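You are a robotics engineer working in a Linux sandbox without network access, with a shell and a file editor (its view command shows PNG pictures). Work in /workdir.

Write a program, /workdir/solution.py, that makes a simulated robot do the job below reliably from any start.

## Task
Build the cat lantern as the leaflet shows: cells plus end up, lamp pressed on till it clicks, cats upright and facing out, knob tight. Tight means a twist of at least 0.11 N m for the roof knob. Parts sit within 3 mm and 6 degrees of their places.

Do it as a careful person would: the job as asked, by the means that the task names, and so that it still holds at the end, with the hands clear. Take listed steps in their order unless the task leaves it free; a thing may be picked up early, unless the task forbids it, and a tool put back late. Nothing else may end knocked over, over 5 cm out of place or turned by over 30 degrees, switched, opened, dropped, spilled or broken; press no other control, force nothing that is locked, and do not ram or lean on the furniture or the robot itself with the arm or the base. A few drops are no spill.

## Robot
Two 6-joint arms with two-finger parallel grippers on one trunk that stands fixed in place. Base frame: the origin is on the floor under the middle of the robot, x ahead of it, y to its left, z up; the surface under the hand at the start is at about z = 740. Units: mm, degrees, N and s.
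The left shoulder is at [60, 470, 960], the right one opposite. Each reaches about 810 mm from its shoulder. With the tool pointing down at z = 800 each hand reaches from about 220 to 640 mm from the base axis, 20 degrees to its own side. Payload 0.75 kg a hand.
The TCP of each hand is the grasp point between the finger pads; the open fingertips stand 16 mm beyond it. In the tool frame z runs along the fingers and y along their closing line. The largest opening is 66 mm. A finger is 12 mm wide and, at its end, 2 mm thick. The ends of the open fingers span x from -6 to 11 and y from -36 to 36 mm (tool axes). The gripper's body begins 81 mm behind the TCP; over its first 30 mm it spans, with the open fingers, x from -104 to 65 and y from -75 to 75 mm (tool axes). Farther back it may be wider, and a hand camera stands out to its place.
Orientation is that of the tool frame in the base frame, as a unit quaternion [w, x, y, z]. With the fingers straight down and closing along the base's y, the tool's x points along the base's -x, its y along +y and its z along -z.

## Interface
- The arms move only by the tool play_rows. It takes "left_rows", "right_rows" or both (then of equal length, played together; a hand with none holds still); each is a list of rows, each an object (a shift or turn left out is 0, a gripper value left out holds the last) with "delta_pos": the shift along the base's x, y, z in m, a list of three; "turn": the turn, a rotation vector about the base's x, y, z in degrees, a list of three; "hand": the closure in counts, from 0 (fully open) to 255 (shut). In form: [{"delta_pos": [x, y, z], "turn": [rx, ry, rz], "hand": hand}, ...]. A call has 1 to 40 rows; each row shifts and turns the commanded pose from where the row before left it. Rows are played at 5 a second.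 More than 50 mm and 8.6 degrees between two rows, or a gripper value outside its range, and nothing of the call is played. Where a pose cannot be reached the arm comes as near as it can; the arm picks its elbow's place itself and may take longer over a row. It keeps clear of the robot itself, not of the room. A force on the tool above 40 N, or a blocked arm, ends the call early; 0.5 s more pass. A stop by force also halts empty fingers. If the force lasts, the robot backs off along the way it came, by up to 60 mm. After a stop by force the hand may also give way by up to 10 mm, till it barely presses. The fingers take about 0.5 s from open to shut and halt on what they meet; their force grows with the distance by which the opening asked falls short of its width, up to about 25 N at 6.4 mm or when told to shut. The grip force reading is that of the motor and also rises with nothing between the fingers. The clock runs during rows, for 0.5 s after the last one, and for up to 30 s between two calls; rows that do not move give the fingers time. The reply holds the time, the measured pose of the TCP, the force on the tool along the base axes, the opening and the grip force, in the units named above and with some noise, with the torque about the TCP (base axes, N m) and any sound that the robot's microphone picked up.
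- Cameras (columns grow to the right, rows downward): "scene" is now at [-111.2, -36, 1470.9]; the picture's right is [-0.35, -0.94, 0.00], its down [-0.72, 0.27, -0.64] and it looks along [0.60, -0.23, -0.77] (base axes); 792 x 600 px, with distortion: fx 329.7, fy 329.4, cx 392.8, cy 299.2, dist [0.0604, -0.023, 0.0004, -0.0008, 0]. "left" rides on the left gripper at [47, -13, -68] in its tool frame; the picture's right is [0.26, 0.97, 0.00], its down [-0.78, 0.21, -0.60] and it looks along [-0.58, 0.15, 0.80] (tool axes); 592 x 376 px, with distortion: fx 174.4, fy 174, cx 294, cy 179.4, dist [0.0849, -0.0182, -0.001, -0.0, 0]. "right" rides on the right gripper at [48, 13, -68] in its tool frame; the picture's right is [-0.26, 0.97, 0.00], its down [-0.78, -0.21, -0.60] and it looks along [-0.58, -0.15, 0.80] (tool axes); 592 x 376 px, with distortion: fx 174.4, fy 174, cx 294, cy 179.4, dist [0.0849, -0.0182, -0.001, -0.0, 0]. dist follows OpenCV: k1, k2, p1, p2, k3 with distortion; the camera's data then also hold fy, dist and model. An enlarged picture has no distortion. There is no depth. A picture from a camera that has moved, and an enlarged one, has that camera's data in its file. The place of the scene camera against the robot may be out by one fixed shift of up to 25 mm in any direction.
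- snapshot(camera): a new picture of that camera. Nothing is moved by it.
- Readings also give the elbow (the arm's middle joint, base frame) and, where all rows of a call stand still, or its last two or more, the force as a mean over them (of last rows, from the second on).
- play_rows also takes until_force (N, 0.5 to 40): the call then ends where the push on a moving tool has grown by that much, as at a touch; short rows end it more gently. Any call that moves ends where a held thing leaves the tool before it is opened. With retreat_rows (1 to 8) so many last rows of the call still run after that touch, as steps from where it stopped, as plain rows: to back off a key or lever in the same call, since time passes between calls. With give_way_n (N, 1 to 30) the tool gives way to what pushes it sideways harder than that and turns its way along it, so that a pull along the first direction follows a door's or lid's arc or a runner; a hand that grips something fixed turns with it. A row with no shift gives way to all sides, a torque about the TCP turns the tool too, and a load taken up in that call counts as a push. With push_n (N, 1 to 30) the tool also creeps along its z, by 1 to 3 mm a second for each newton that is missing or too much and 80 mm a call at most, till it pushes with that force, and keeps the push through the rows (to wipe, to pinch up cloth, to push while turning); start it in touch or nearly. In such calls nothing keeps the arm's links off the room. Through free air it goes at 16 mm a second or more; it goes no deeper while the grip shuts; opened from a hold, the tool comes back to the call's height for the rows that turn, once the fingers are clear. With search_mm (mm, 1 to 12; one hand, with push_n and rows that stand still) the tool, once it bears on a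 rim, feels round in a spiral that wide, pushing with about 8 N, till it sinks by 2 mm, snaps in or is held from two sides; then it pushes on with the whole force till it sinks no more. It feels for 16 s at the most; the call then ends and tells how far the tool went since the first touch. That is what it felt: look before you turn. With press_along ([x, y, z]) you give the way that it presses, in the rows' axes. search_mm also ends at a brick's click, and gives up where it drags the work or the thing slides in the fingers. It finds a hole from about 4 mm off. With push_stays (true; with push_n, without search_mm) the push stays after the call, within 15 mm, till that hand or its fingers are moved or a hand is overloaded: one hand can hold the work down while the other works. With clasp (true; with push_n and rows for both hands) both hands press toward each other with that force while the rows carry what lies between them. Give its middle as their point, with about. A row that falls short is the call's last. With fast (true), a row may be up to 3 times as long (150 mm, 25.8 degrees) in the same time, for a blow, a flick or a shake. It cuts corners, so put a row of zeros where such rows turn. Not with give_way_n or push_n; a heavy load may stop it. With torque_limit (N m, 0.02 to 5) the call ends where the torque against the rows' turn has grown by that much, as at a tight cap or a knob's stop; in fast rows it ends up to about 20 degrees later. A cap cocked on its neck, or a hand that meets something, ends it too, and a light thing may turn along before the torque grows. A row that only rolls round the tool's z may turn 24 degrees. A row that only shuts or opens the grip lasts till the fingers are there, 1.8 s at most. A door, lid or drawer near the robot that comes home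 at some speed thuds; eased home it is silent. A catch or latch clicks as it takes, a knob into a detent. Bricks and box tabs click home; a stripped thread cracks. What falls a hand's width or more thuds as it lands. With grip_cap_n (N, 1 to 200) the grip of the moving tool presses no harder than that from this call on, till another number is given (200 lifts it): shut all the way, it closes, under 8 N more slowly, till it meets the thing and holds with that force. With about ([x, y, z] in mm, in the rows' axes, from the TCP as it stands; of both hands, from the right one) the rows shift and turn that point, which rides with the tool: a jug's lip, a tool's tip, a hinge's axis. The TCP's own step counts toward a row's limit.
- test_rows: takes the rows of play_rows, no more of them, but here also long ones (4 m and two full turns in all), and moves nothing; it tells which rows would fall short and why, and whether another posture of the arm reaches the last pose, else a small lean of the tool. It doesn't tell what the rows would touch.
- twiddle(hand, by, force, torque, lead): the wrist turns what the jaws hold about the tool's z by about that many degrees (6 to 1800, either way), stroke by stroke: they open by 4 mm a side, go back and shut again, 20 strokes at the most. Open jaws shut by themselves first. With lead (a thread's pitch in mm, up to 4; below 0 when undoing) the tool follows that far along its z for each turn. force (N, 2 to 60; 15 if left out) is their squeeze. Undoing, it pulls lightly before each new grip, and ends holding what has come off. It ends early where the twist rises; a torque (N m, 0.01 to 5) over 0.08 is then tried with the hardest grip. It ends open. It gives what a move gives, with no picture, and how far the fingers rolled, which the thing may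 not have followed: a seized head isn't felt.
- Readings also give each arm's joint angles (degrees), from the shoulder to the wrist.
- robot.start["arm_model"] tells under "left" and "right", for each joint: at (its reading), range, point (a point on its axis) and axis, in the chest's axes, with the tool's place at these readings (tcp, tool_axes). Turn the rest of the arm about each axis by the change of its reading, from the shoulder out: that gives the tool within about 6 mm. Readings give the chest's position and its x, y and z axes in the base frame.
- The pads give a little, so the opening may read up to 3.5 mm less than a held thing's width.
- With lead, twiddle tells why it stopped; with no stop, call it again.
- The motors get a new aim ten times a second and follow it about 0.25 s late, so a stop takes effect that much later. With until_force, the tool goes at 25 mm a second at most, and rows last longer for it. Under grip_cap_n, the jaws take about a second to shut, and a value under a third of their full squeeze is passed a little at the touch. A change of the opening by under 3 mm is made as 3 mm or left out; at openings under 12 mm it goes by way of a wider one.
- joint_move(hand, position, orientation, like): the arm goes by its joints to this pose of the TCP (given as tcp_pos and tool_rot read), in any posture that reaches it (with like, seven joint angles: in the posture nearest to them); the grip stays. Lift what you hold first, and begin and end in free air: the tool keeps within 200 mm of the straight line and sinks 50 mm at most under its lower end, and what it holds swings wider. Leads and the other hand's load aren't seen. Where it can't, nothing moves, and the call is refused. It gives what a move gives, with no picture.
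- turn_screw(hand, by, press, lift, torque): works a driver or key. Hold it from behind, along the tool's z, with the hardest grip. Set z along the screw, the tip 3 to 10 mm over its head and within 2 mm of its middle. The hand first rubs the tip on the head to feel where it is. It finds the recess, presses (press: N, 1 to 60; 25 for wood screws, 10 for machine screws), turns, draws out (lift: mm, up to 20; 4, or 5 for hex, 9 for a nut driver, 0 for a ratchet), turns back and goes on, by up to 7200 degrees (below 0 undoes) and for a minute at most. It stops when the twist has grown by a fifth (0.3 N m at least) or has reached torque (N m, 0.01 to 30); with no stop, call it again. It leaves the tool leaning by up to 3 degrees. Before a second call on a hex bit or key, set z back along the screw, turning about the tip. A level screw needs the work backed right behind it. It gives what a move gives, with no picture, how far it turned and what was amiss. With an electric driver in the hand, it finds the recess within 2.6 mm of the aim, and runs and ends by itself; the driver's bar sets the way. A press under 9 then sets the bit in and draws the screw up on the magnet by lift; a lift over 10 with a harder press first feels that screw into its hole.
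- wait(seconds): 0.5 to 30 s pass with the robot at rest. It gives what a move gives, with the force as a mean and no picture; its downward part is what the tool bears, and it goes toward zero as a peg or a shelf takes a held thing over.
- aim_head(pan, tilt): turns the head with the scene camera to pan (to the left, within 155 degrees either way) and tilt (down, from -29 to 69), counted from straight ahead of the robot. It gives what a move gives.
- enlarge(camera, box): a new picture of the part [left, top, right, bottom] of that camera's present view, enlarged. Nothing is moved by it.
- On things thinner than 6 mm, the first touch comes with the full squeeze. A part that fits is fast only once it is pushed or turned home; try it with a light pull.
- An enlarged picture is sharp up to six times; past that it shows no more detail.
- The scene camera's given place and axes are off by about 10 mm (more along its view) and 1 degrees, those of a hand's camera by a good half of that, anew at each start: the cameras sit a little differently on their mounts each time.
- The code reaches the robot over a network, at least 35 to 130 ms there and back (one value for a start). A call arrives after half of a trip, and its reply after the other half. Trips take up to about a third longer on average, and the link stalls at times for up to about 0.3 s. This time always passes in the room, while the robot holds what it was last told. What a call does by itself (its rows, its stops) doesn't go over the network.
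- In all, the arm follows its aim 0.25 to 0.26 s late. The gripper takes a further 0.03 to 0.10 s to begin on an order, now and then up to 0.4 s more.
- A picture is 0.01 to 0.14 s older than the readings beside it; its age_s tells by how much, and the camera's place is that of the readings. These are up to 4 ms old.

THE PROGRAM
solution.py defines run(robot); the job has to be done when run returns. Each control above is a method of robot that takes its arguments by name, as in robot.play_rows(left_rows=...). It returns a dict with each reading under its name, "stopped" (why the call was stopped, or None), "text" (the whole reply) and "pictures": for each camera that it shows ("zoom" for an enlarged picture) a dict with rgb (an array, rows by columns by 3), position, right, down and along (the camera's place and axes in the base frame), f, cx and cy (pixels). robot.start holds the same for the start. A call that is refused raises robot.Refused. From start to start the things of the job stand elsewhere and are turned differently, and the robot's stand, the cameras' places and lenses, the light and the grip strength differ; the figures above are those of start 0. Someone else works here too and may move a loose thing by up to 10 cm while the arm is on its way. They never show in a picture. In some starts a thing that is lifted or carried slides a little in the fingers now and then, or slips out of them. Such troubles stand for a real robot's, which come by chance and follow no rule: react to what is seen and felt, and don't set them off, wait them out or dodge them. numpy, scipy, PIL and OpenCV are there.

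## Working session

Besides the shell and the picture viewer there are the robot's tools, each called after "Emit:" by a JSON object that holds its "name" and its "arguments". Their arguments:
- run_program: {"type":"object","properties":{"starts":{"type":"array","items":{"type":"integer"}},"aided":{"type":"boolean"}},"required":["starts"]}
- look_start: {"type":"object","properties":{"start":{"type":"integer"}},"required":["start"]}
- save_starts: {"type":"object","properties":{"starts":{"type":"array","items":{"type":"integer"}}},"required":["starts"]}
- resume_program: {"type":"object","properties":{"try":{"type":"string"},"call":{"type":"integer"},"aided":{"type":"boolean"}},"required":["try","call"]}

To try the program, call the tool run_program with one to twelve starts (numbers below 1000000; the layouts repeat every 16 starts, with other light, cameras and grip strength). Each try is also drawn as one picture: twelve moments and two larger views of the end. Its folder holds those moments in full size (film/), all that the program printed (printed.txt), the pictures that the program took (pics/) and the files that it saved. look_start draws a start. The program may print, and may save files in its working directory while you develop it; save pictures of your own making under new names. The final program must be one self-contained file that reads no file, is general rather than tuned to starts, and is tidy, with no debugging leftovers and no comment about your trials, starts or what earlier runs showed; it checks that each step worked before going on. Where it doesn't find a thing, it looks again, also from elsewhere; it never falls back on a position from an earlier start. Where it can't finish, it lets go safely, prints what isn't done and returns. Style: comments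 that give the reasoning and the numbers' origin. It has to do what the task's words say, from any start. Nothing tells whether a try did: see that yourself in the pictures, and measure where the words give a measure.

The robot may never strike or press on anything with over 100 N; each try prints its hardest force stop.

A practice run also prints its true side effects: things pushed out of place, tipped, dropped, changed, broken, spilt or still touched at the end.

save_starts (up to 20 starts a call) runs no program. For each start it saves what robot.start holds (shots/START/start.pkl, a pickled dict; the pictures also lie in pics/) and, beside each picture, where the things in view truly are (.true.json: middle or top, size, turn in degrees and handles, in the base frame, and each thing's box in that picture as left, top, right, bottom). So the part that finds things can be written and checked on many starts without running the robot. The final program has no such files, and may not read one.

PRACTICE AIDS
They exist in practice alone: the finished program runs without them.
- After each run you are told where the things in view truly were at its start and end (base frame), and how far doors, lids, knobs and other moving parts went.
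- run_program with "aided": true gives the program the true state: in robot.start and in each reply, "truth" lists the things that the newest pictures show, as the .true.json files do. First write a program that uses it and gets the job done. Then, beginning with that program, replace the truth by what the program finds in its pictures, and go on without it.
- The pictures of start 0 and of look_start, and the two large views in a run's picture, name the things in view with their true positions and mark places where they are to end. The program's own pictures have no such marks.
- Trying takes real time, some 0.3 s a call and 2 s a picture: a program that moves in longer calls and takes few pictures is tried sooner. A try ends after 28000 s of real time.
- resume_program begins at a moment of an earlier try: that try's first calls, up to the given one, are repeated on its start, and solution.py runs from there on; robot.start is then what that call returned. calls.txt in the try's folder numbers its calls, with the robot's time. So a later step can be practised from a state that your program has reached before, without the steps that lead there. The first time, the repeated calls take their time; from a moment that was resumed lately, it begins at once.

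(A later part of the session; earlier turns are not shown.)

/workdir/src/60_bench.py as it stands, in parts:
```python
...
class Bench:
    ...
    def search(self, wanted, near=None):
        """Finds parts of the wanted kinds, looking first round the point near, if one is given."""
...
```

```bash
cd /workdir && cat src/35_plan_view.py src/55_finding.py; cat build.py; cat dev/harness.py; cat dev/x3.py; cat dev/p2.py
```

```text
# ---------------------------------------------------------------- finding the board from far off

def drawn_flat(eye, things, corner, size, step):
    """The things as seen from eye, thrown onto the board's plane: rows along y, step mm a pixel."""
    image = np.zeros((size[1], size[0], 3), np.float32)
    triangles = np.concatenate([carry(t.place(), t.shape.triangles) for t in things])
    colours = np.concatenate([t.shape.colours for t in things])
    rays = triangles - eye
    shown = np.flatnonzero(((np.cross(rays[:, 0], rays[:, 1]) * rays[:, 2]).sum(1) < 0)
                           & (rays[..., 2].max(1) < -20))
    spots = (eye - rays * eye[2] / np.minimum(rays[..., 2:], -20))[..., :2]
    spots = np.round((spots - corner) / step * 16).astype(np.int32)
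    for k in shown[np.argsort(triangles[shown, :, 2].mean(1))]:
        cv2.fillConvexPoly(image, spots[k], colours[k].tolist(), cv2.LINE_8, 4)
    return image


def contrast(image, valid, blur):
    """How each pixel's colour stands out from its surroundings, whatever the light."""
    weight = valid[..., None].astype(np.float32)
    level = np.log(image + 30) * weight
    around = cv2.GaussianBlur(level, (0, 0), blur) / (cv2.GaussianBlur(weight, (0, 0), blur)[..., None] + 1e-3)
    return np.tanh(2 * (level - around)) * weight


def board_offset(view, things, covers, reach, yaws):
    """The shift and turn in the board's plane that take a camera to its place, and the match (0 to 1).

    The picture is thrown onto that plane, and a drawing of the things is slid over it.
    """
    step, half = 3, np.array([BOARD_X, BOARD_Y])
    drawing = drawn_flat(view.camera.place()[:3, 3], things, -half, 2 * half // step, step)
    pattern = contrast(drawing, drawing.any(2), 10)
    size = 2 * (half + reach) // step
    grid = np.stack([*np.meshgrid(np.arange(size[0]), np.arange(size[1])), np.zeros(size[::-1])], -1)
    grid = grid * step - [*(half + reach), 0]
    covered = view.covered(covers)
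    best = (-1, None)
    for yaw in yaws:
        pixels = view.project(carry(at(yaw=yaw), grid))
        valid = view.inside(pixels) & (view.read(covered, pixels)[..., 0] == 0)
        seen = contrast(view.read(view.smooth, pixels), valid, 10)
        power = cv2.matchTemplate(np.float32(valid), (pattern ** 2).sum(2), cv2.TM_CCORR)
        clutter = cv2.matchTemplate((seen ** 2).sum(2), np.ones_like(pattern[..., 0]), cv2.TM_CCORR)
        score = cv2.matchTemplate(seen, pattern, cv2.TM_CCORR) / np.sqrt(
            np.maximum(power, 0.2 * (pattern ** 2).sum()) * np.maximum(clutter, 1))
        _, top, _, spot = cv2.minMaxLoc(score)
        if top > best[0]:
            best = (top, inv(at(yaw=yaw) @ at(*(np.array(spot) * step - reach))))
    return best[1], best[0]


def register(view, frame, things, others, reach):
    """Moves a frame that bears a camera, from up to reach mm off, till its picture fits the things."""
    offset, match = board_offset(view, things, others, reach, range(-9, 10, 3))
    frame.T = offset @ frame.T
    # What is left after that is mostly a swing of the camera about the board's middle.
    J = transfer(frame.T)
    frame.cov = J @ spread((3, 3, 8), 2) @ J.T
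    for _ in range(2):
        agree, count, (cov,) = fit([view], things, [frame], others)
        frame.cov = 0.1 * frame.cov + cov
    frame.cov = cov
    return agree if match > 0.25 else 0
# ---------------------------------------------------------------- finding loose parts
# Edges that no known thing explains mark the spots.  There each way that a part can lie is
# tried against the edges, and the best guesses are fitted and checked for their colours.

SEARCHED = (-250, 185, -480, 540)     # the table's near part, from its edge to the leaflet: x, x, y, y
# How far light and shade move a colour: its brightness, red against green and green against
# blue, as logarithms.  The cells' glossy blue mirrors the wood, and the diffuser glows.
SHADING = {BLUE: (0.5, 0.3, 0.33), WHITE: (0.3, 0.08, 0.12), AMBER: (0.35, 0.2, 0.25), GOLD: (0.4, 0.12, 0.2),
           BROWN: (0.25, 0.1, 0.14), YELLOW: (0.3, 0.1, 0.2), CREAM: (0.3, 0.08, 0.13), BLACK: (0.5, 0.15, 0.2),
           ORANGE: (0.3, 0.15, 0.2)}


def doubt_at(part, shift, angle):
    """A part's covariance from deviations along and about the board's axes, at the part's middle."""
    J = transfer(inv(pose(part.middle())) @ part.place())
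    return J @ spread(shift, angle) @ J.T


def sightings(views, part, most=3):
    """The views that show a part largest."""
    sizes = [v.f / carry(inv(v.camera.place()), part.middle())[2] * v.inside(v.project(part.middle()), -10) for v in views]
    return [views[k] for k in np.argsort(sizes)[::-1][:most] if sizes[k] > 0]


def hues(rgb):
    level = np.log(np.asarray(rgb, float) + 12)
    return np.stack([level.mean(-1), level[..., 0] - level[..., 1], level[..., 1] - level[..., 2]], -1)


def shown(view, spots, thing, others):
    """Which of these pixels show the thing, and the colours that it has there."""
    triangles, owners = view.surfaces([thing] + [t for t in others if t is not thing] + view.covers)
    owners = np.r_[owners, [[-1, 0]]][view.cast(triangles, spots)[1]]
    mine = owners[:, 0] == 0
    return spots[mine], thing.shape.colours[owners[mine, 1]]


def note_light(view, board, others):
    """Notes the colour of a view's light, which the board's wood shows."""
    spots = np.stack(np.meshgrid(np.arange(8, view.size[0], 16), np.arange(8, view.size[1], 16)), -1).reshape(-1, 2)
    spots, colours = shown(view, spots, board, others)
    spots = spots[(colours == WOOD).all(1)]
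    if len(spots) >= 20:
        view.light = hues(np.percentile(view.read(view.smooth, spots), 60, axis=0)) - hues(WOOD)
    return view


def colour_match(views, part, others):
    """How well the pictures have the part's colours where it should show: 0 to 1."""
    misses = {}
    for view in views:
        corners = view.project(carry(part.place(), part.points[::5]))
        spots = np.stack(np.meshgrid(*np.linspace(corners.min(0), corners.max(0), 22).T), -1).reshape(-1, 2)
        spots, colours = shown(view, spots[view.inside(spots)], part, others)
        for colour, leeway in SHADING.items():
            mine = spots[(colours == colour).all(1)]
            if len(mine) > 5:
                miss = (np.median(hues(view.read(view.smooth, mine)), 0) - view.light - hues(colour)) / leeway
                misses.setdefault(colour, []).append(miss @ miss)
    return np.exp(-np.mean([np.median(m) for m in misses.values()]) / 12) if misses else 0


def stray_spots(view, known):
    """Pixels round which a view has many edges that the known things do not explain."""
    view.edge_distances()
    explained = cv2.dilate(view.covered(view.covers), np.ones((9, 9), np.uint8))
    for spot in np.round(Outline(view, known, [], most=20000).pixels).astype(int):
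        cv2.circle(explained, tuple(spot.tolist()), 4, 1, -1)
    v, u = np.nonzero(view.found & (explained == 0))
    slope = norm(np.hypot(view.gx[v, u], view.gy[v, u]), axis=1)
    ground = view.on_level(np.c_[u, v], 10)
    mm = carry(inv(view.camera.place()), ground)[:, 2] / view.f
    x0, x1, y0, y1 = SEARCHED
    length = np.histogram2d(ground[:, 0], ground[:, 1], [np.arange(x0, x1, 3), np.arange(y0, y1, 3)],
                            weights=np.clip(mm, 0, 1.5) * slope / (slope + 8 * view.faint))[0]
    length = cv2.GaussianBlur(length.astype(np.float32), (0, 0), 2.7) * 46
    spots = []
    while length.max() > 4 and len(spots) < 60:
        i, j = np.unravel_index(length.argmax(), length.shape)
        spots.append(view.project([x0 + 3 * i + 1.5, y0 + 3 * j + 1.5, 10]))
        cv2.circle(length, (int(j), int(i)), 6, 0, -1)
    return spots


def coloured(view, spot, kind):
    """Whether one of a kind's colours shows within 15 mm of a pixel."""
    grid = np.stack(np.meshgrid(*[np.arange(-15, 16, 2)] * 2, 0), -1).reshape(-1, 3)
    seen = hues(view.read(view.smooth, view.project(view.on_level(spot, 10) + grid))) - view.light
    return any((norm((seen - hues(colour)) / leeway, axis=1) < 1.7).mean() > 0.03
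               for colour, leeway in SHADING.items() if (kind.shape.colours == colour).all(1).any())


def guesses(kind, view, spot):
    """The ways that a part of this kind can lie under a pixel: level, or leaning on the board's edge."""
    near = 6 + 0.8 * kind.shape.radius
    for R in kind.rests:
        turned = (kind.points - kind.shape.middle) @ R.T
        for level, lean in ((0, 0), (TABLE_Z, 0), (TABLE_Z, 16), (TABLE_Z, 34)):
            middle = view.on_level(spot, level - turned[:, 2].min())
            beyond = np.abs(middle[:2]) - [BOARD_X, BOARD_Y]
            if lean:
                sides = np.flatnonzero((np.abs(beyond) < near) & (beyond.max() < near) & (R[2, 2] > 0.9))
                tilts = [turn(np.cross(Z, np.eye(3)[k] * np.sign(middle[k])) * lean) for k in sides]
            else:
                tilts = [np.eye(3)] if (beyond.max() > -5 if level else beyond.max() < near) else []
            for tilt in tilts:
                middle = view.on_level(spot, level - (turned @ tilt[2]).min())
                part = Part(kind, pose(middle, tilt @ R) @ pose(-kind.shape.middle))
                rocking = 6 if lean else 0.7 if abs(R[2, 2]) > 0.99 else 3
                part.cov = doubt_at(part, (2, 2, 2 if lean else 0.3), (rocking, rocking, 6))
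                yield part


def slid_to_edges(part, view):
    """Slides a guess over the table to where its outline fits best; returns how much that stands out."""
    outline = Outline(view, [part], [], most=45, whole=True)
    if len(outline.pixels) < 12:
        return 0
    middle = part.middle()
    scale = view.f / carry(inv(view.camera.place()), middle)[2]
    step = max(1, round(1.1 * scale))
    reach = int(min(0.7 * part.shape.radius + 4, 26) * scale / step)
    offsets = np.arange(-reach, reach + 1) * step
    way = np.round(np.arctan2(outline.normal[:, 1], outline.normal[:, 0]) * 8 / np.pi).astype(int) % 8
    u, v = (np.clip(outline.pixels[:, k, None].astype(int) + offsets, 0, view.size[k] - 1) for k in (0, 1))
    near = view.edge_distances()[way[:, None, None], v[:, :, None], u[:, None]] / max(1.3, 1.1 * scale)
    score = (1 / (1 + near * near)).mean(0)
    i, j = np.unravel_index(score.argmax(), score.shape)
    part.T = shifted(part.T, view.on_level(view.project(middle) + offsets[[j, i]], middle[2]) - middle)
    return score.max() - score.mean()


def rests(part, room, slack):
    """Whether a part could lie there, give or take slack mm: inside nothing, and borne under its middle."""
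    points = carry(part.place(), part.points)
    if (points[:, 2] < room.height(points) - slack).mean() > 0.1:
        return False
    borne = points[points[:, 2] < room.height(points, 2) + slack, :2] - part.middle()[:2]
    return len(borne) > 0 and max(borne.min(0).max(), -borne.max(0).min()) < 3 + slack


def overlap(part, other):
    gaps = cKDTree(carry(other.place(), other.points)).query(carry(part.place(), part.points))[0]
    return (gaps < 3).mean() > 0.1


def identify(wanted, searched, views, known, least):
    """Finds parts of the wanted kinds in the searched views; the other views help to check them."""
    room = Room(known)
    spots = [(view, spot) for view in searched for spot in stray_spots(view, known)]
    rated = []
    for kind in dict.fromkeys(wanted):
        slid = [(slid_to_edges(part, view), part, view) for view, spot in spots if coloured(view, spot, kind)
                for part in guesses(kind, view, spot)]
        tried = []
        for _, part, view in sorted(slid, key=lambda guess: -guess[0])[:300]:
            first = np.r_[part.middle(), 15 * part.T[:3, 2]]
            if any(norm(first - other) < 3 for other in tried) or not rests(part, room, 6):
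                continue
            if colour_match([view], part, known) < 0.4:
                continue
            tried.append(first)
            best = [view] + sightings([v for v in views if v is not view], part, 2)
            agree, count, _ = fit(best, [part], [part], known)
            # Few edge points may agree by chance, so they count for less; and most parts stand upright.
            rating = (agree * count / (count + 40) * colour_match(best, part, known) * rests(part, room, 2.5)
                      * (1 if part.T[2, 2] > 0.7 else 0.95))
            #dbg part.note=(agree,count,colour_match(best, part, known))
            rated.append((rating, part))
            if len(tried) >= 8 + 4 * wanted.count(kind):
                break
    found, wanted = [], list(wanted)
    for rating, part in sorted(rated, key=lambda guess: -guess[0]):
        #dbg part.rating=rating; ALL.append(part)
        if rating > least and part.kind in wanted and not any(overlap(part, other) for other in found):
            found.append(part)
            wanted.remove(part.kind)
    return found
import glob,sys,re,pickle,base64,zlib
# build.py                             -> final solution.py
# build.py dev [file.py] [RUN:CALL]... -> with the logging harness, an experiment, and states for resume_program
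src='\n\n'.join(open(f).read() for f in sorted(glob.glob('/workdir/src/*.py')))
if len(sys.argv)>1:
    src=re.sub(r'(?m)^(\s*)#dbg ',r'\1',src)
    src+=open('/workdir/dev/state.py').read()+'\nSKIP=[]\n'; S={}
    for f in sys.argv[2:]:
        if ':' not in f: src+='\n'+open(f).read(); continue
        run,call=f.split(':'); d='/workdir/runs/'+run
        r=[x[2] for x in pickle.load(open(d+'/log.pkl','rb'))[:int(call)+1] if 't' in x[2]][-1]
        S[round(r['t'],1)]=pickle.load(open(d+'/states.pkl','rb'))[int(call)]
    src+='\nSTATES=pickle.loads(zlib.decompress(base64.b64decode(%r)))\n'%base64.b64encode(zlib.compress(pickle.dumps(S)))
    src+=open('/workdir/dev/harness.py').read()
else:
    src=re.sub(r'(?m)^\s*#dbg .*\n','',src)
compile(src,'solution.py','exec')
open('/workdir/solution.py','w').write(src); print(len(src.split('\n')),'lines')

# ---- dev harness (not part of the final program)
import pickle, time, builtins, traceback, sys
np.set_printoptions(precision=2,suppress=True,linewidth=200)
ALL=[]; _OUT=[]; _LOG=[]; _STATE={'t':0,'n':0,'pic':0}
def dbg(*a):
    _OUT.append('%6.1f #%d '%(_STATE['t'],_STATE['n'])+' '.join(('%.2f'%x if isinstance(x,(float,np.floating)) else str(x)) for x in a))
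    with open('out.txt','a') as f: f.write(_OUT[-1]+'\n')
def overlay(v,things,others=(),title=''):
    im=v.rgb.astype('u1').copy()
    if things:
        o=Outline(v,list(things),list(others),most=1500); ok=o.agreement()
        for q,a in zip(o.pixels,ok): cv2.circle(im,tuple(np.round(q*8).astype(int)),5,(0,255,0) if a else (255,0,255),-1,cv2.LINE_AA,3)
    cv2.putText(im,title,(3,14),0,.5,(0,255,255),1)
    return im
def keep(v,things,others=(),title=''):
    _STATE['pic']+=1
    cv2.imwrite('o%04d_%d.jpg'%(_STATE['n'],_STATE['pic']),overlay(v,things,others,'#%d %s'%(_STATE['n'],title))[...,::-1],[1,88])
class Spy:
    def __init__(s,r):
        s._r=r; s.start=r.start; s.Refused=r.Refused; s.state=None
        if r.start.get('t',0)>0:
            s.state=STATES[min(STATES,key=lambda t:abs(t-r.start['t']))]; s.start=fat(s.state['start'])
        _LOG.append(('start',{},s.start))
    def __getattr__(s,n):
        f=getattr(s._r,n)
        def g(**k):
            r=f(**k); _STATE['n']+=1; _STATE['t']=r.get('t',_STATE['t'])
            c={a:b for a,b in r.items() if a!='pictures'}
            c['pictures']={a:{x:y for x,y in p.items() if x!='rgb'} for a,p in r.get('pictures',{}).items()}
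            _LOG.append((n,k,c))
            extra=[x for x in r['text'].split('\n') if x.split(':')[0] not in r and 'joints allow' not in x and x.strip()]
            if n not in('enlarge','snapshot') and(r.get('stopped') or extra): dbg('   reply',n,r.get('stopped'),extra)
            return r
        return g
_SAVED={}
def mark(b): _SAVED[_STATE['n']]=dump_state(b); pickle.dump(_SAVED,open('states.pkl','wb'))
_survey=Builder.survey
def survey(self):
    if self.bench.robot.state: load_state(self.bench,self.bench.robot.state)
    else: _survey(self)
Builder.survey=survey
_run=run
def run(robot):
    t=time.time(); c=time.process_time()
    try: _run(Spy(robot))
    except Exception: dbg(traceback.format_exc())
    finally:
        pickle.dump(_LOG,open('log.pkl','wb'))
        dbg('END real %.0f cpu %.0f'%(time.time()-t,time.process_time()-c))
        builtins.print(_OUT[-1][:100]+"".join(x[-300:] for x in _OUT if "Traceback" in x))
KNOBS.drops=(6,)
def roll(arm,deg,step,**kw):
    n=int(np.ceil(abs(deg)/step)); z=arm.sent[:3,2]; q0=arm.q[5]
    r=arm.robot.play_rows(**{arm.side+'_rows':[{'turn':(z*deg/n).tolist()}]*n},**kw); arm.read(r)
    if r['stopped']: arm.lose_track()
    else: arm.sent=arm.sent@at(yaw=deg)
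    tz=np.array(r[arm.side+'_torque'])@arm.reading(r)[:3,2]
    dbg('roll',deg,'went %.1f'%(arm.q[5]-q0),'lag %.2f'%(joints_for(arm.sent)[5]-arm.q[5]),'tz %.3f'%tz,arm.tool.T[:3,3],arm.force,arm.width,r[arm.side+'_finger_force'],r['stopped'],[x for x in r['text'].split('\n') if 'heard' in x])
    return r
def try_knob(self,arm,part,seat):
    b=self.bench
    dbg('knob at',part.place()[:3,3],arm.force)
    self.let_go(arm,part); part.seat=shifted(seat,Z*6); part.cov=spread(1,2); b.measure(arm,part); dbg('knob',part.T[:3,3])
    arm,T=self.come_upon(part,Z*(17.5+11),26.8)
    q=arm.joints(T); T=T@at(yaw=-140-q[5])
    b.travel(arm,arm.joints(T@at(z=-BACK)))
    def centre():
        part.cov=spread((.7,.7,1),1); b.measure(arm,part); dbg('KNOB',part.T[:3,3])
        return pose(carry(part.T,Z*28.5),T[:3,:3])
    G=centre(); arm.slide(G@at(z=-12),8)
    for k in range(12):
        for _ in range(4):
            arm.slide(G,4); m=change_of(G,arm.tool.T)
            if norm(m[:2])<.8 and abs(m[2])<1.5: break
        dbg('centred',m)
        arm.grip(0); r=roll(arm,280,8,torque_limit=0.1)
        if r['stopped']: break
        arm.grip(38); roll(arm,-280,23); G=centre()
    r=arm.robot.wait(seconds=1); dbg(r[arm.side+'_torque'])
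    arm.grip(38); roll(arm,-140-arm.q[5],23); G=centre(); arm.slide(G,4)
    for k in range(3): roll(arm,2,2)
    for cap in (4,8,14,200):
        r=arm.robot.play_rows(**{arm.side+'_rows':[{'hand':255},{},{}]},grip_cap_n=cap); arm.read(r); dbg('cap',cap,arm.width,r[arm.side+'_finger_force'])
        for k in range(8): roll(arm,1,1)
        for k in range(4): roll(arm,8,2)
        arm.grip(38); dbg('opened')
    roll(arm,2,2); centre()
    arm.slide(arm.tool.T@at(z=-60),8)
from all import *
K={k.name:k for k,_ in STEPS}
LEAF=[(176,-24,4),(184,100,6.6),(197,13,10.4),(194,36,4.7),(192,36,6.2),(197,39,-9.6),(159,-30,1.3),(176,96,-5.6),(196,106,-4.1),(167,4,2.4),(172,-20,1.3),(164,-26,-2.2),(191,16,7.8),(184,25,-1),(197,64,-6.4),(162,-12,-2.4)]
def bench(n):
    b=Bench(Fake(n)); o=origin(n); b.deck.T=at(*-o)
    for a in b.arms: a.stand=b.deck.T@a.shoulder; a.q=b.rest_joints(a); a.update()
    b.parts=kit_in_holders()+[Part(K[k],T) for k,T,r in pickle.load(open('lab%d.pkl'%n,'rb'))]
    if n==4: b.parts.append(Part(CELLS,at(124,335)))
    if n==11: b.parts.append(Part(CELLS,at(134,320)))
    b.leaflet=Frame(at(*LEAF[n][:2],-13,LEAF[n][2]),shape=LEAFLET)
    return b
def tilt(G): return '%.0f@%.0f'%(angle_between(G[:3,2],-Z)*(-1 if G[2,0]>0.01 else 1),carry(G,PINCH)[2])
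def sim(n,only=None):
    b=bench(n); t0=time.time(); out=[]; passes=0
    for kind,seats in STEPS[:int(os.environ.get('N',8))]:
        seats=list(seats); line=[]
        ordered=in_order(b,kind,seats)
        while ordered:
            seat=ordered[0].seat
            try:
                part,arm,G,w=choose(b,ordered)
            except Trouble as e:
                line.append('FAIL(%s)'%[round(float(c.min()),1) for c in ordered[0].hoped[0].values()]); part=[p for p in b.parts if p.kind is kind and p.seat is None][0]; arm=None
            if arm:
                s=arm.side[0].upper()+tilt(G); pc=pick_efforts(arm,b.room([part]),part); i=np.abs(kind.turns@kind.grips[:,None]-G).sum((2,3)).argmin(); s+='(%.1f)'%pc.ravel()[i]
                part.attach(arm.tool)
                for hop in range(3):
                    room=b.room(); c,ix=best_of(place_efforts(arm,room,kind,seat,G[None],np.array([w])))
                    m=ordered[0].meeting(arm,G,w,int(hop==0)) if c>PASSING else (np.inf,)
                    if c<=m[0]: s+=' =%.1f'%c+('^%d'%kind.drops[ix[2]] if ix[2] else ''); break
                    arm=b.other(arm); _,_,G,w=m; s+='[%.1f]>'%m[0]+arm.side[0].upper()+tilt(G); passes+=1
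                line.append(s)
            part.parent=None; part.T=seat; part.seat=seat; ordered.pop(0)
        out.append(kind.name[:4]+': '+', '.join(line))
    print(n,'%.0fs'%(time.time()-t0),'passes',passes,'\n   '+'\n   '.join([' | '.join(out[:3]),*out[3:5],' | '.join(out[5:])]),flush=True)
if __name__=='__main__':
    for n in map(int,sys.argv[1:]): sim(n)
```

```bash
cd /workdir && ls runs | tail -12; cat lg.sh; grep -v "measure\|  tool\|travel" runs/016*/out.txt | sed -n '20,110p' | cut -c1-170; cat dev/state.py
```

```text
011_start21
011_start23
011_start24
011_start26
012_start21
013_start21
013_start23
013_start24
013_start26
014_start21
015_start21
016_start21
#!/bin/bash
# lg.sh RUN [from to] : compact log
grep -v -E "  tool |travel|reached|  cal |surprise|  board " runs/$1*/out.txt | awk -v a=${2:-0} -v b=${3:-99999} '{n=substr($2,2)+0; if(n>=a&&n<=b)print}' | sed -E 's/ +/ /g; s/\[ /[/g' | cut -c1-170
1062.9 #62 KNOB [ -0.93   0.18 146.12]
1065.4 #63 centred [ 0.01 -0.47  0.29  0.1   0.07 -0.05]
1077.9 #65 roll 280 went 279.0 lag 0.87 tz -0.085 [ -0.55   0.98 175.15] [ 1.6  2.  -0.9] 25.50 33.00 None []
1082.2 #67 roll -280 went -279.1 lag -0.31 tz -0.015 [ -0.07   0.75 174.61] [6.4 7.  1.2] 37.50 0.10 None []
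1082.2 #71 KNOB [ -0.98  -0.17 145.13]
1086.2 #73 centred [-0.56  0.11  0.44  0.1  -0.12 -0.34]
1098.3 #75 roll 280 went 279.6 lag 0.57 tz 0.013 [ -0.17   0.64 174.8 ] [4.5 3.3 0.3] 25.50 33.10 None []
1102.6 #77 roll -280 went -279.3 lag -0.20 tz 0.028 [ -0.27   1.23 174.56] [6.  5.8 0.7] 38.40 0.10 None []
1102.6 #81 KNOB [ -1.03  -0.11 144.26]
1108.0 #84 centred [-0.07 -0.55  0.29  0.21 -0.02 -0.31]
1120.9 #86 roll 280 went 279.3 lag 1.02 tz -0.018 [ -1.11  -0.11 173.81] [-4.7 -5.   0.4] 25.50 32.70 None []
1125.2 #88 roll -280 went -279.6 lag 0.31 tz -0.006 [  0.4    0.84 173.04] [6.2 6.  0.8] 38.60 0.10 None []
1125.2 #92 KNOB [ -0.93   0.08 143.28]
1127.9 #93 centred [ 0.43 -0.52  0.8   0.14  0.12 -0.36]
1139.7 #95 roll 280 went 279.0 lag 1.32 tz -0.040 [ -0.75   0.71 172.72] [-3.2 -1.4  0.5] 25.50 32.80 None []
1143.8 #97 roll -280 went -279.0 lag 0.14 tz 0.017 [ -0.05   1.   171.56] [ 5.4  4.6 -0.8] 38.60 0.10 None []
1143.8 #101 KNOB [ -1.19   0.01 142.26]
1147.7 #103 centred [-0.18 -0.19  0.65  0.15 -0.01 -0.42]
1160.3 #105 roll 280 went 279.0 lag 1.45 tz -0.078 [ -0.4    0.6  171.36] [5.6 5.4 0.1] 25.50 32.80 None []
1164.5 #107 roll -280 went -279.2 lag 0.39 tz -0.048 [ -0.08   0.73 170.48] [8.6 7.4 0.4] 38.60 0.10 None []
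1164.5 #111 KNOB [ -1.12  -0.24 141.39]
1167.0 #112 centred [-0.4  -0.34  0.24  0.2  -0.01 -0.52]
1178.8 #115 [-0.18, 0.14, -0.01]
1182.4 #117 roll -221.04 went -221.3 lag 0.06 tz -0.041 [ -0.36   0.13 168.98] [ 5.8  5.1 -2. ] 37.50 0.10 None []
1182.4 #121 KNOB [ -0.93  -0.34 140.76]
1186.0 #123 roll 2 went 1.7 lag 0.70 tz 0.014 [ -0.91  -0.42 167.54] [7.1 6.8 1.1] 37.50 0.00 None []
1186.8 #124 roll 2 went 1.8 lag 0.90 tz -0.020 [ -0.93  -0.43 167.54] [ 4.8  4.8 -0.4] 37.50 0.00 None []
1187.6 #125 roll 2 went 2.2 lag 0.70 tz -0.011 [ -1.02  -0.52 167.54] [ 5.1  4.6 -0.8] 37.50 0.10 None []
1189.6 #126 cap 4 26.30 5.60
1190.4 #127 roll 1 went 0.6 lag 1.01 tz -0.065 [ -1.11  -0.69 167.55] [3.5 3.2 0.4] 26.30 5.50 None []
1191.1 #128 roll 1 went 1.0 lag 1.00 tz -0.094 [ -1.11  -0.61 167.54] [2.2 2.6 0.8] 26.30 5.80 None []
1191.9 #129 roll 1 went 1.0 lag 0.96 tz -0.063 [ -1.1   -0.61 167.64] [4.  3.6 1. ] 26.30 5.90 None []
1192.7 #130 roll 1 went 1.0 lag 0.98 tz -0.093 [ -1.1   -0.6  167.74] [3.  3.2 1.5] 26.30 5.80 None []
1193.5 #131 roll 1 went 0.9 lag 1.08 tz -0.125 [ -1.1   -0.61 167.74] [4.3 2.8 0.7] 26.30 6.20 None []
1194.3 #132 roll 1 went 0.9 lag 1.20 tz -0.114 [ -1.11  -0.6  167.73] [3.2 2.9 0.5] 26.30 6.40 None []
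1195.1 #133 roll 1 went 0.8 lag 1.37 tz -0.085 [ -1.12  -0.54 167.64] [8.9 7.4 3.1] 26.30 5.50 None []
1195.8 #134 roll 1 went 1.3 lag 1.10 tz -0.097 [ -1.34  -0.74 167.63] [-0.4  0.3 -0.2] 26.30 6.00 None []
1197.2 #135 roll 8 went 7.8 lag 1.26 tz -0.113 [ -1.23  -0.64 167.65] [ 3.7  2.4 -0.1] 26.30 5.90 None []
1198.6 #136 roll 8 went 8.2 lag 1.09 tz -0.082 [ -1.43  -0.44 167.65] [ 2.7  3.  -0.4] 26.30 5.60 None []
1200.0 #137 roll 8 went 7.8 lag 1.28 tz -0.099 [ -1.63  -0.24 167.74] [-1.  -1.8  0.2] 26.30 5.90 None []
1201.4 #138 roll 8 went 8.3 lag 0.99 tz -0.064 [ -1.53  -0.15 167.84] [-1.9 -1.5  1. ] 26.30 6.10 None []
1202.3 #139 opened
1204.3 #140 cap 8 26.00 8.00
1205.1 #141 roll 1 went 0.7 lag 0.46 tz -0.035 [ -1.93  -1.34 168.33] [-0.3  0.9 -0.7] 26.00 8.80 None []
1205.9 #142 roll 1 went 0.8 lag 0.67 tz -0.093 [ -1.84  -1.35 168.42] [-0.2 -0.3 -0.6] 26.00 8.20 None []
1206.7 #143 roll 1 went 0.6 lag 1.08 tz -0.143 [ -1.84  -1.35 168.42] [ 0.1 -0.1 -0.3] 26.00 7.90 None []
1207.5 #144 roll 1 went 0.9 lag 1.18 tz -0.101 [ -1.85  -1.25 168.42] [0.2 0.6 0.2] 26.00 8.50 None []
1208.3 #145 roll 1 went 1.1 lag 1.11 tz -0.139 [ -1.76  -1.25 168.51] [-2.7 -3.1 -0.1] 26.00 8.60 None []
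1209.0 #146 roll 1 went 1.1 lag 1.06 tz -0.170 [ -1.85  -1.04 168.52] [-0.1 -0.2 -0.2] 26.00 7.90 None []
1209.8 #147 roll 1 went 0.9 lag 1.20 tz -0.161 [ -1.86  -1.04 168.52] [-0.6 -0.8 -0.4] 26.00 7.70 None []
1210.6 #148 roll 1 went 0.9 lag 1.30 tz -0.125 [ -1.56  -0.66 168.52] [3.5 2.8 1.6] 26.00 7.90 None []
1212.2 #149 roll 8 went 8.6 lag 0.70 tz -0.080 [ -1.35  -0.55 168.42] [ 2.2  1.4 -1. ] 26.30 8.30 None []
1213.6 #150 roll 8 went 7.5 lag 1.20 tz -0.125 [ -1.15  -0.46 168.4 ] [6.3 5.9 3.5] 26.30 8.00 None []
1215.0 #151 roll 8 went 8.3 lag 0.87 tz -0.097 [ -1.42  -0.56 168.4 ] [3.6 3.9 1.9] 26.30 9.00 None []
1216.4 #152 roll 8 went 8.1 lag 0.78 tz -0.097 [ -1.23  -0.39 168.28] [5.7 5.1 3.1] 26.30 8.50 None []
1217.4 #153 opened
1219.2 #154 cap 14 26.00 12.10
1219.9 #155 roll 1 went 0.7 lag 0.28 tz -0.037 [ -2.14  -1.17 168.4 ] [-2.2 -1.  -0.6] 26.00 13.10 None []
1220.7 #156 roll 1 went 0.9 lag 0.38 tz -0.066 [ -2.04  -1.16 168.4 ] [-2.  -1.7  0.6] 26.00 12.70 None []
1221.5 #157 roll 1 went 0.4 lag 0.98 tz -0.138 [ -1.84  -1.06 168.51] [1.1 0.9 1.2] 26.00 12.60 None []
1222.3 #158 roll 1 went 0.4 lag 1.58 tz -0.229 [ -1.85  -1.07 168.5 ] [ 1.  -0.7  0.2] 26.00 12.80 None []
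1223.1 #159 roll 1 went 1.1 lag 1.49 tz -0.247 [ -1.85  -1.07 168.51] [-1.3 -0.1  0.3] 26.00 12.10 None []
1223.8 #160 roll 1 went 0.9 lag 1.57 tz -0.227 [ -1.84  -1.07 168.51] [1.2 0.4 0.1] 26.00 12.00 None []
1224.6 #161 roll 1 went 1.0 lag 1.58 tz -0.188 [ -1.74  -1.06 168.49] [-0.2 -0.6  0.2] 26.00 13.00 None []
1225.4 #162 roll 1 went 0.9 lag 1.70 tz -0.228 [ -1.73  -1.05 168.5 ] [ 0.  -1.4  0.5] 26.00 12.70 None []
1226.8 #163 roll 8 went 8.6 lag 1.09 tz -0.125 [ -1.86  -0.86 168.49] [2.7 1.5 1.6] 25.80 11.70 None []
1228.2 #164 roll 8 went 7.6 lag 1.47 tz -0.175 [ -1.75  -0.86 168.59] [-2.  -1.8 -0.7] 26.00 12.20 None []
1229.6 #165 roll 8 went 8.1 lag 1.39 tz -0.184 [ -2.06  -1.25 168.61] [-0.4 -0.8 -0.3] 26.00 12.20 None []
1231.0 #166 roll 8 went 8.2 lag 1.17 tz -0.183 [ -1.96  -1.15 168.61] [-1.4 -1.   0.2] 26.00 12.20 None []
1231.9 #167 opened
1233.3 #168 cap 200 25.50 33.00
1234.1 #169 roll 1 went 0.8 lag 0.10 tz -0.037 [ -1.38  -1.65 168.92] [-1.9 -2.1 -0.6] 25.50 33.60 None []
1234.9 #170 roll 1 went 0.6 lag 0.49 tz -0.049 [ -1.29  -1.56 168.93] [-1.9 -1.7 -0.7] 25.50 33.10 None []
1235.7 #171 roll 1 went 0.7 lag 0.79 tz -0.148 [ -1.19  -1.67 168.92] [-2.5 -3.  -0.1] 25.50 33.00 None []
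1236.5 #172 roll 1 went 0.3 lag 1.47 tz -0.293 [ -1.39  -1.68 169.03] [-5.8 -6.2  0.3] 25.50 33.10 None []
1237.2 #173 roll 1 went 0.5 lag 1.97 tz -0.308 [ -1.5   -1.48 169.02] [1.3 0.4 0.4] 25.50 32.80 None []
1238.0 #174 roll 1 went 0.5 lag 2.51 tz -0.416 [ -1.7   -1.3  169.01] [ 0.4 -1.1  0.7] 25.50 33.10 None []
1238.9 #175 roll 1 went 0.4 lag 3.11 tz -0.524 [ -2.38  -1.64 169.2 ] [-4.4 -6.   0. ] 25.50 33.00 None []
1239.7 #176 roll 1 went 0.8 lag 3.29 tz -0.631 [ -2.57  -1.46 169.3 ] [-7.8 -8.7  0.5] 25.50 33.10 None []
1241.3 #177 roll 8 went 9.4 lag 1.86 tz -0.346 [ -2.7   -0.86 169.42] [-3.8 -3.9  0.4] 25.50 33.60 None []
1242.7 #178 roll 8 went 7.0 lag 2.89 tz -0.526 [ -2.97  -0.84 169.39] [-4.2 -4.9  0.6] 25.50 32.70 None []
1244.0 #179 roll 8 went 8.6 lag 2.31 tz -0.431 [ -2.98  -0.35 169.5 ] [-7.9 -7.   0.6] 25.50 33.00 None []
1245.4 #180 roll 8 went 7.9 lag 2.39 tz -0.464 [ -3.49  -0.46 169.72] [-3.6 -4.5 -0.3] 25.50 33.30 None []
1246.4 #181 opened
1247.2 #182 roll 2 went 1.9 lag -0.15 tz -0.055 [ -3.19  -0.37 169.82] [-3.6 -2.3 -0.9] 38.60 0.20 None []
1247.2 #186 KNOB [ -0.4   -0.25 140.12]
1255.2 #188 END real 1009 cpu 15

# ---- dev: state snapshots for resume_program
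import pickle, base64, zlib
def slim(start):
    s={a:b for a,b in start.items() if a!='pictures'}
    s['pictures']={a:dict({x:y for x,y in p.items() if x!='rgb'},shape=np.shape(p['rgb'])) for a,p in start['pictures'].items()}
    return s
def dump_state(b):
    return pickle.loads(pickle.dumps(dict(start=slim(b.robot.start),eye=b.eye.T,deck=b.deck.T,leaflet=(b.leaflet.T,b.leaflet.shape is LEAFLET),
        arms=[{k:v for k,v in a.__dict__.items() if isinstance(v,(np.ndarray,float,int)) or k=='sightings'} for a in b.arms],
        parts=[(p.kind.name,{k:v for k,v in p.__dict__.items() if k not in('kind','shape','points','parent')},[a.tool for a in b.arms].index(p.parent) if p.parent else None) for p in b.parts])))
def load_state(b,s):
    b.eye.T,b.deck.T,b.surveyed=s['eye'],s['deck'],True
    b.leaflet=Frame(s['leaflet'][0],shape=LEAFLET if s['leaflet'][1] else WEDGE)
    for a,d in zip(b.arms,s['arms']): a.__dict__.update(d); a.update()
    K={k.name:k for k,_ in STEPS}; b.parts=[]
    for name,d,held in s['parts']:
        p=Part(K[name],d['T']); p.__dict__.update(d); p.parent=None if held is None else b.arms[held].tool; b.parts.append(p)
def fat(start):
    for p in start['pictures'].values(): p['rgb']=np.zeros(p['shape'],np.uint8)
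    return start
```

```bash
cd /workdir && python - <<'E'
import re,glob,collections,numpy as np
D=collections.defaultdict(list)
for f in glob.glob('runs/013*/out.txt'):
    for l in open(f):
        m=re.search(r'measure (.*?) (\[\(.*?\)\])',l)
        if m:
            v=eval(m.group(2)); 
            tot=sum(a*n for a,n in v)/(sum(n for a,n in v)+20)
            D[m.group(1)].append((tot,v,f[5:16],l[:14]))
for k,v in D.items():
    v.sort(key=lambda x:x[0]); print(k,len(v),'med %.2f'%v[len(v)//2][0])
    for x in v[:7]: print('    %.2f'%x[0],*x[1:])
E
```

```text
cell 80 med 0.77
    0.61 [(0.65, 201), (0.65, 96)] 013_start26  349.0 #216   
    0.64 [(0.66, 199), (0.72, 94)] 013_start24  350.4 #211   
    0.64 [(0.63, 201), (0.79, 92)] 013_start23  334.9 #225   
    0.65 [(0.82, 200), (0.35, 66)] 013_start23  232.6 #127   
    0.66 [(0.77, 189), (0.28, 18)] 013_start23  193.9 #90   m
    0.67 [(0.66, 164), (0.81, 98)] 013_start24  213.3 #108   
    0.68 [(0.7, 229), (0.75, 105)] 013_start23  298.4 #186   
lamp 33 med 0.77
    0.17 [(0.18, 228)] 013_start26  434.1 #293   
    0.51 [(0.5, 330), (0.53, 474)] 013_start26  421.2 #285   
    0.68 [(0.67, 384), (0.82, 122)] 013_start24  381.8 #240   
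    0.68 [(0.72, 316), (0.44, 34), (0.71, 378)] 013_start26  403.8 #266   
    0.69 [(0.72, 364), (0.73, 30)] 013_start24  368.7 #226   
    0.70 [(0.84, 418), (0.49, 221)] 013_start21  313.1 #208   
    0.70 [(0.74, 336), (0.69, 16)] 013_start26  376.7 #232   
diffuser 13 med 0.75
    0.62 [(0.78, 175), (0.31, 52)] 013_start21  330.4 #224   
    0.65 [(0.91, 187), (0.23, 87)] 013_start21  342.5 #238   
    0.70 [(0.8, 162), (0.66, 58)] 013_start24  424.4 #278   
    0.72 [(0.89, 188), (0.37, 51)] 013_start23  411.4 #303   
    0.73 [(0.78, 177), (0.36, 53), (0.84, 241)] 013_start21  333.2 #230   
    0.74 [(0.78, 161), (0.66, 56), (0.8, 217)] 013_start24  427.7 #284   
    0.75 [(0.96, 206), (0.39, 82)] 013_start21  317.9 #214   
post 84 med 0.68
    0.48 [(0.53, 553), (0.34, 147)] 013_start21  493.0 #374   
    0.51 [(0.51, 563), (0.65, 96)] 013_start23  612.1 #503   
    0.54 [(0.57, 488), (0.5, 134)] 013_start24  502.9 #344   
    0.54 [(0.57, 495), (0.52, 144)] 013_start21  367.9 #254   
    0.55 [(0.57, 495), (0.46, 138), (0.59, 268)] 013_start24  506.0 #350   
    0.55 [(0.54, 546), (0.69, 113)] 013_start23  513.8 #401   
    0.56 [(0.54, 540), (0.68, 180)] 013_start21  401.5 #285   
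panel 112 med 0.88
    0.47 [(0.68, 44)] 013_start21  598.0 #468   
    0.48 [(0.61, 100), (0.44, 99)] 013_start24  890.4 #695   
    0.49 [(0.63, 211), (0.17, 60)] 013_start24  790.8 #598   
    0.62 [(0.84, 275), (0.27, 139)] 013_start23  857.8 #719   
    0.69 [(0.84, 82), (0.74, 42)] 013_start23  906.4 #764   
    0.73 [(0.95, 196), (0.56, 170)] 013_start23  807.5 #675   
    0.74 [(0.89, 183), (0.6, 88)] 013_start21  604.0 #474   
top frame 10 med 0.77
    0.60 [(0.41, 889), (0.83, 795)] 013_start23 1023.6 #872   
    0.73 [(0.71, 430), (0.79, 756), (0.68, 436)] 013_start23 1015.4 #865   
    0.75 [(0.71, 915), (0.81, 742)] 013_start23  998.2 #845   
    0.75 [(0.67, 430), (0.81, 772)] 013_start23 1012.0 #859   
    0.76 [(0.72, 448), (0.82, 895), (0.71, 455)] 013_start21  934.1 #734   
    0.77 [(0.75, 980), (0.81, 744)] 013_start23 1000.5 #850   
    0.78 [(0.72, 448), (0.82, 908)] 013_start21  930.6 #728   
roof 8 med 0.85
    0.81 [(0.92, 389), (0.75, 470)] 013_start23 1028.4 #878   
    0.82 [(0.85, 375), (0.81, 431), (0.85, 375)] 013_start21  964.8 #763   
    0.84 [(0.87, 385), (0.85, 391)] 013_start23 1039.9 #887   
    0.85 [(0.84, 374), (0.89, 439)] 013_start21  961.5 #757   
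    0.85 [(0.92, 389), (0.83, 449)] 013_start23 1050.4 #900   
    0.86 [(0.89, 385), (0.83, 389), (0.89, 385)] 013_start23 1043.0 #893   
    0.86 [(0.9, 367), (0.87, 528)] 013_start21  972.9 #770   
knob 67 med 0.76
    0.66 [(0.75, 177), (0.61, 57)] 013_start23 1404.6 #1098  
    0.67 [(0.81, 194), (0.42, 59)] 013_start21 1290.6 #964   
    0.70 [(0.86, 154), (0.56, 75)] 013_start21  996.6 #786   
    0.71 [(0.78, 196), (0.42, 60), (0.77, 277)] 013_start23 1320.1 #998   
    0.71 [(0.81, 183), (0.67, 87)] 013_start23 1329.8 #1004  
    0.71 [(0.83, 175), (0.67, 81), (0.7, 184)] 013_start23 1354.5 #1038  
    0.72 [(0.85, 189), (0.55, 64)] 013_start23 1075.7 #920   
```

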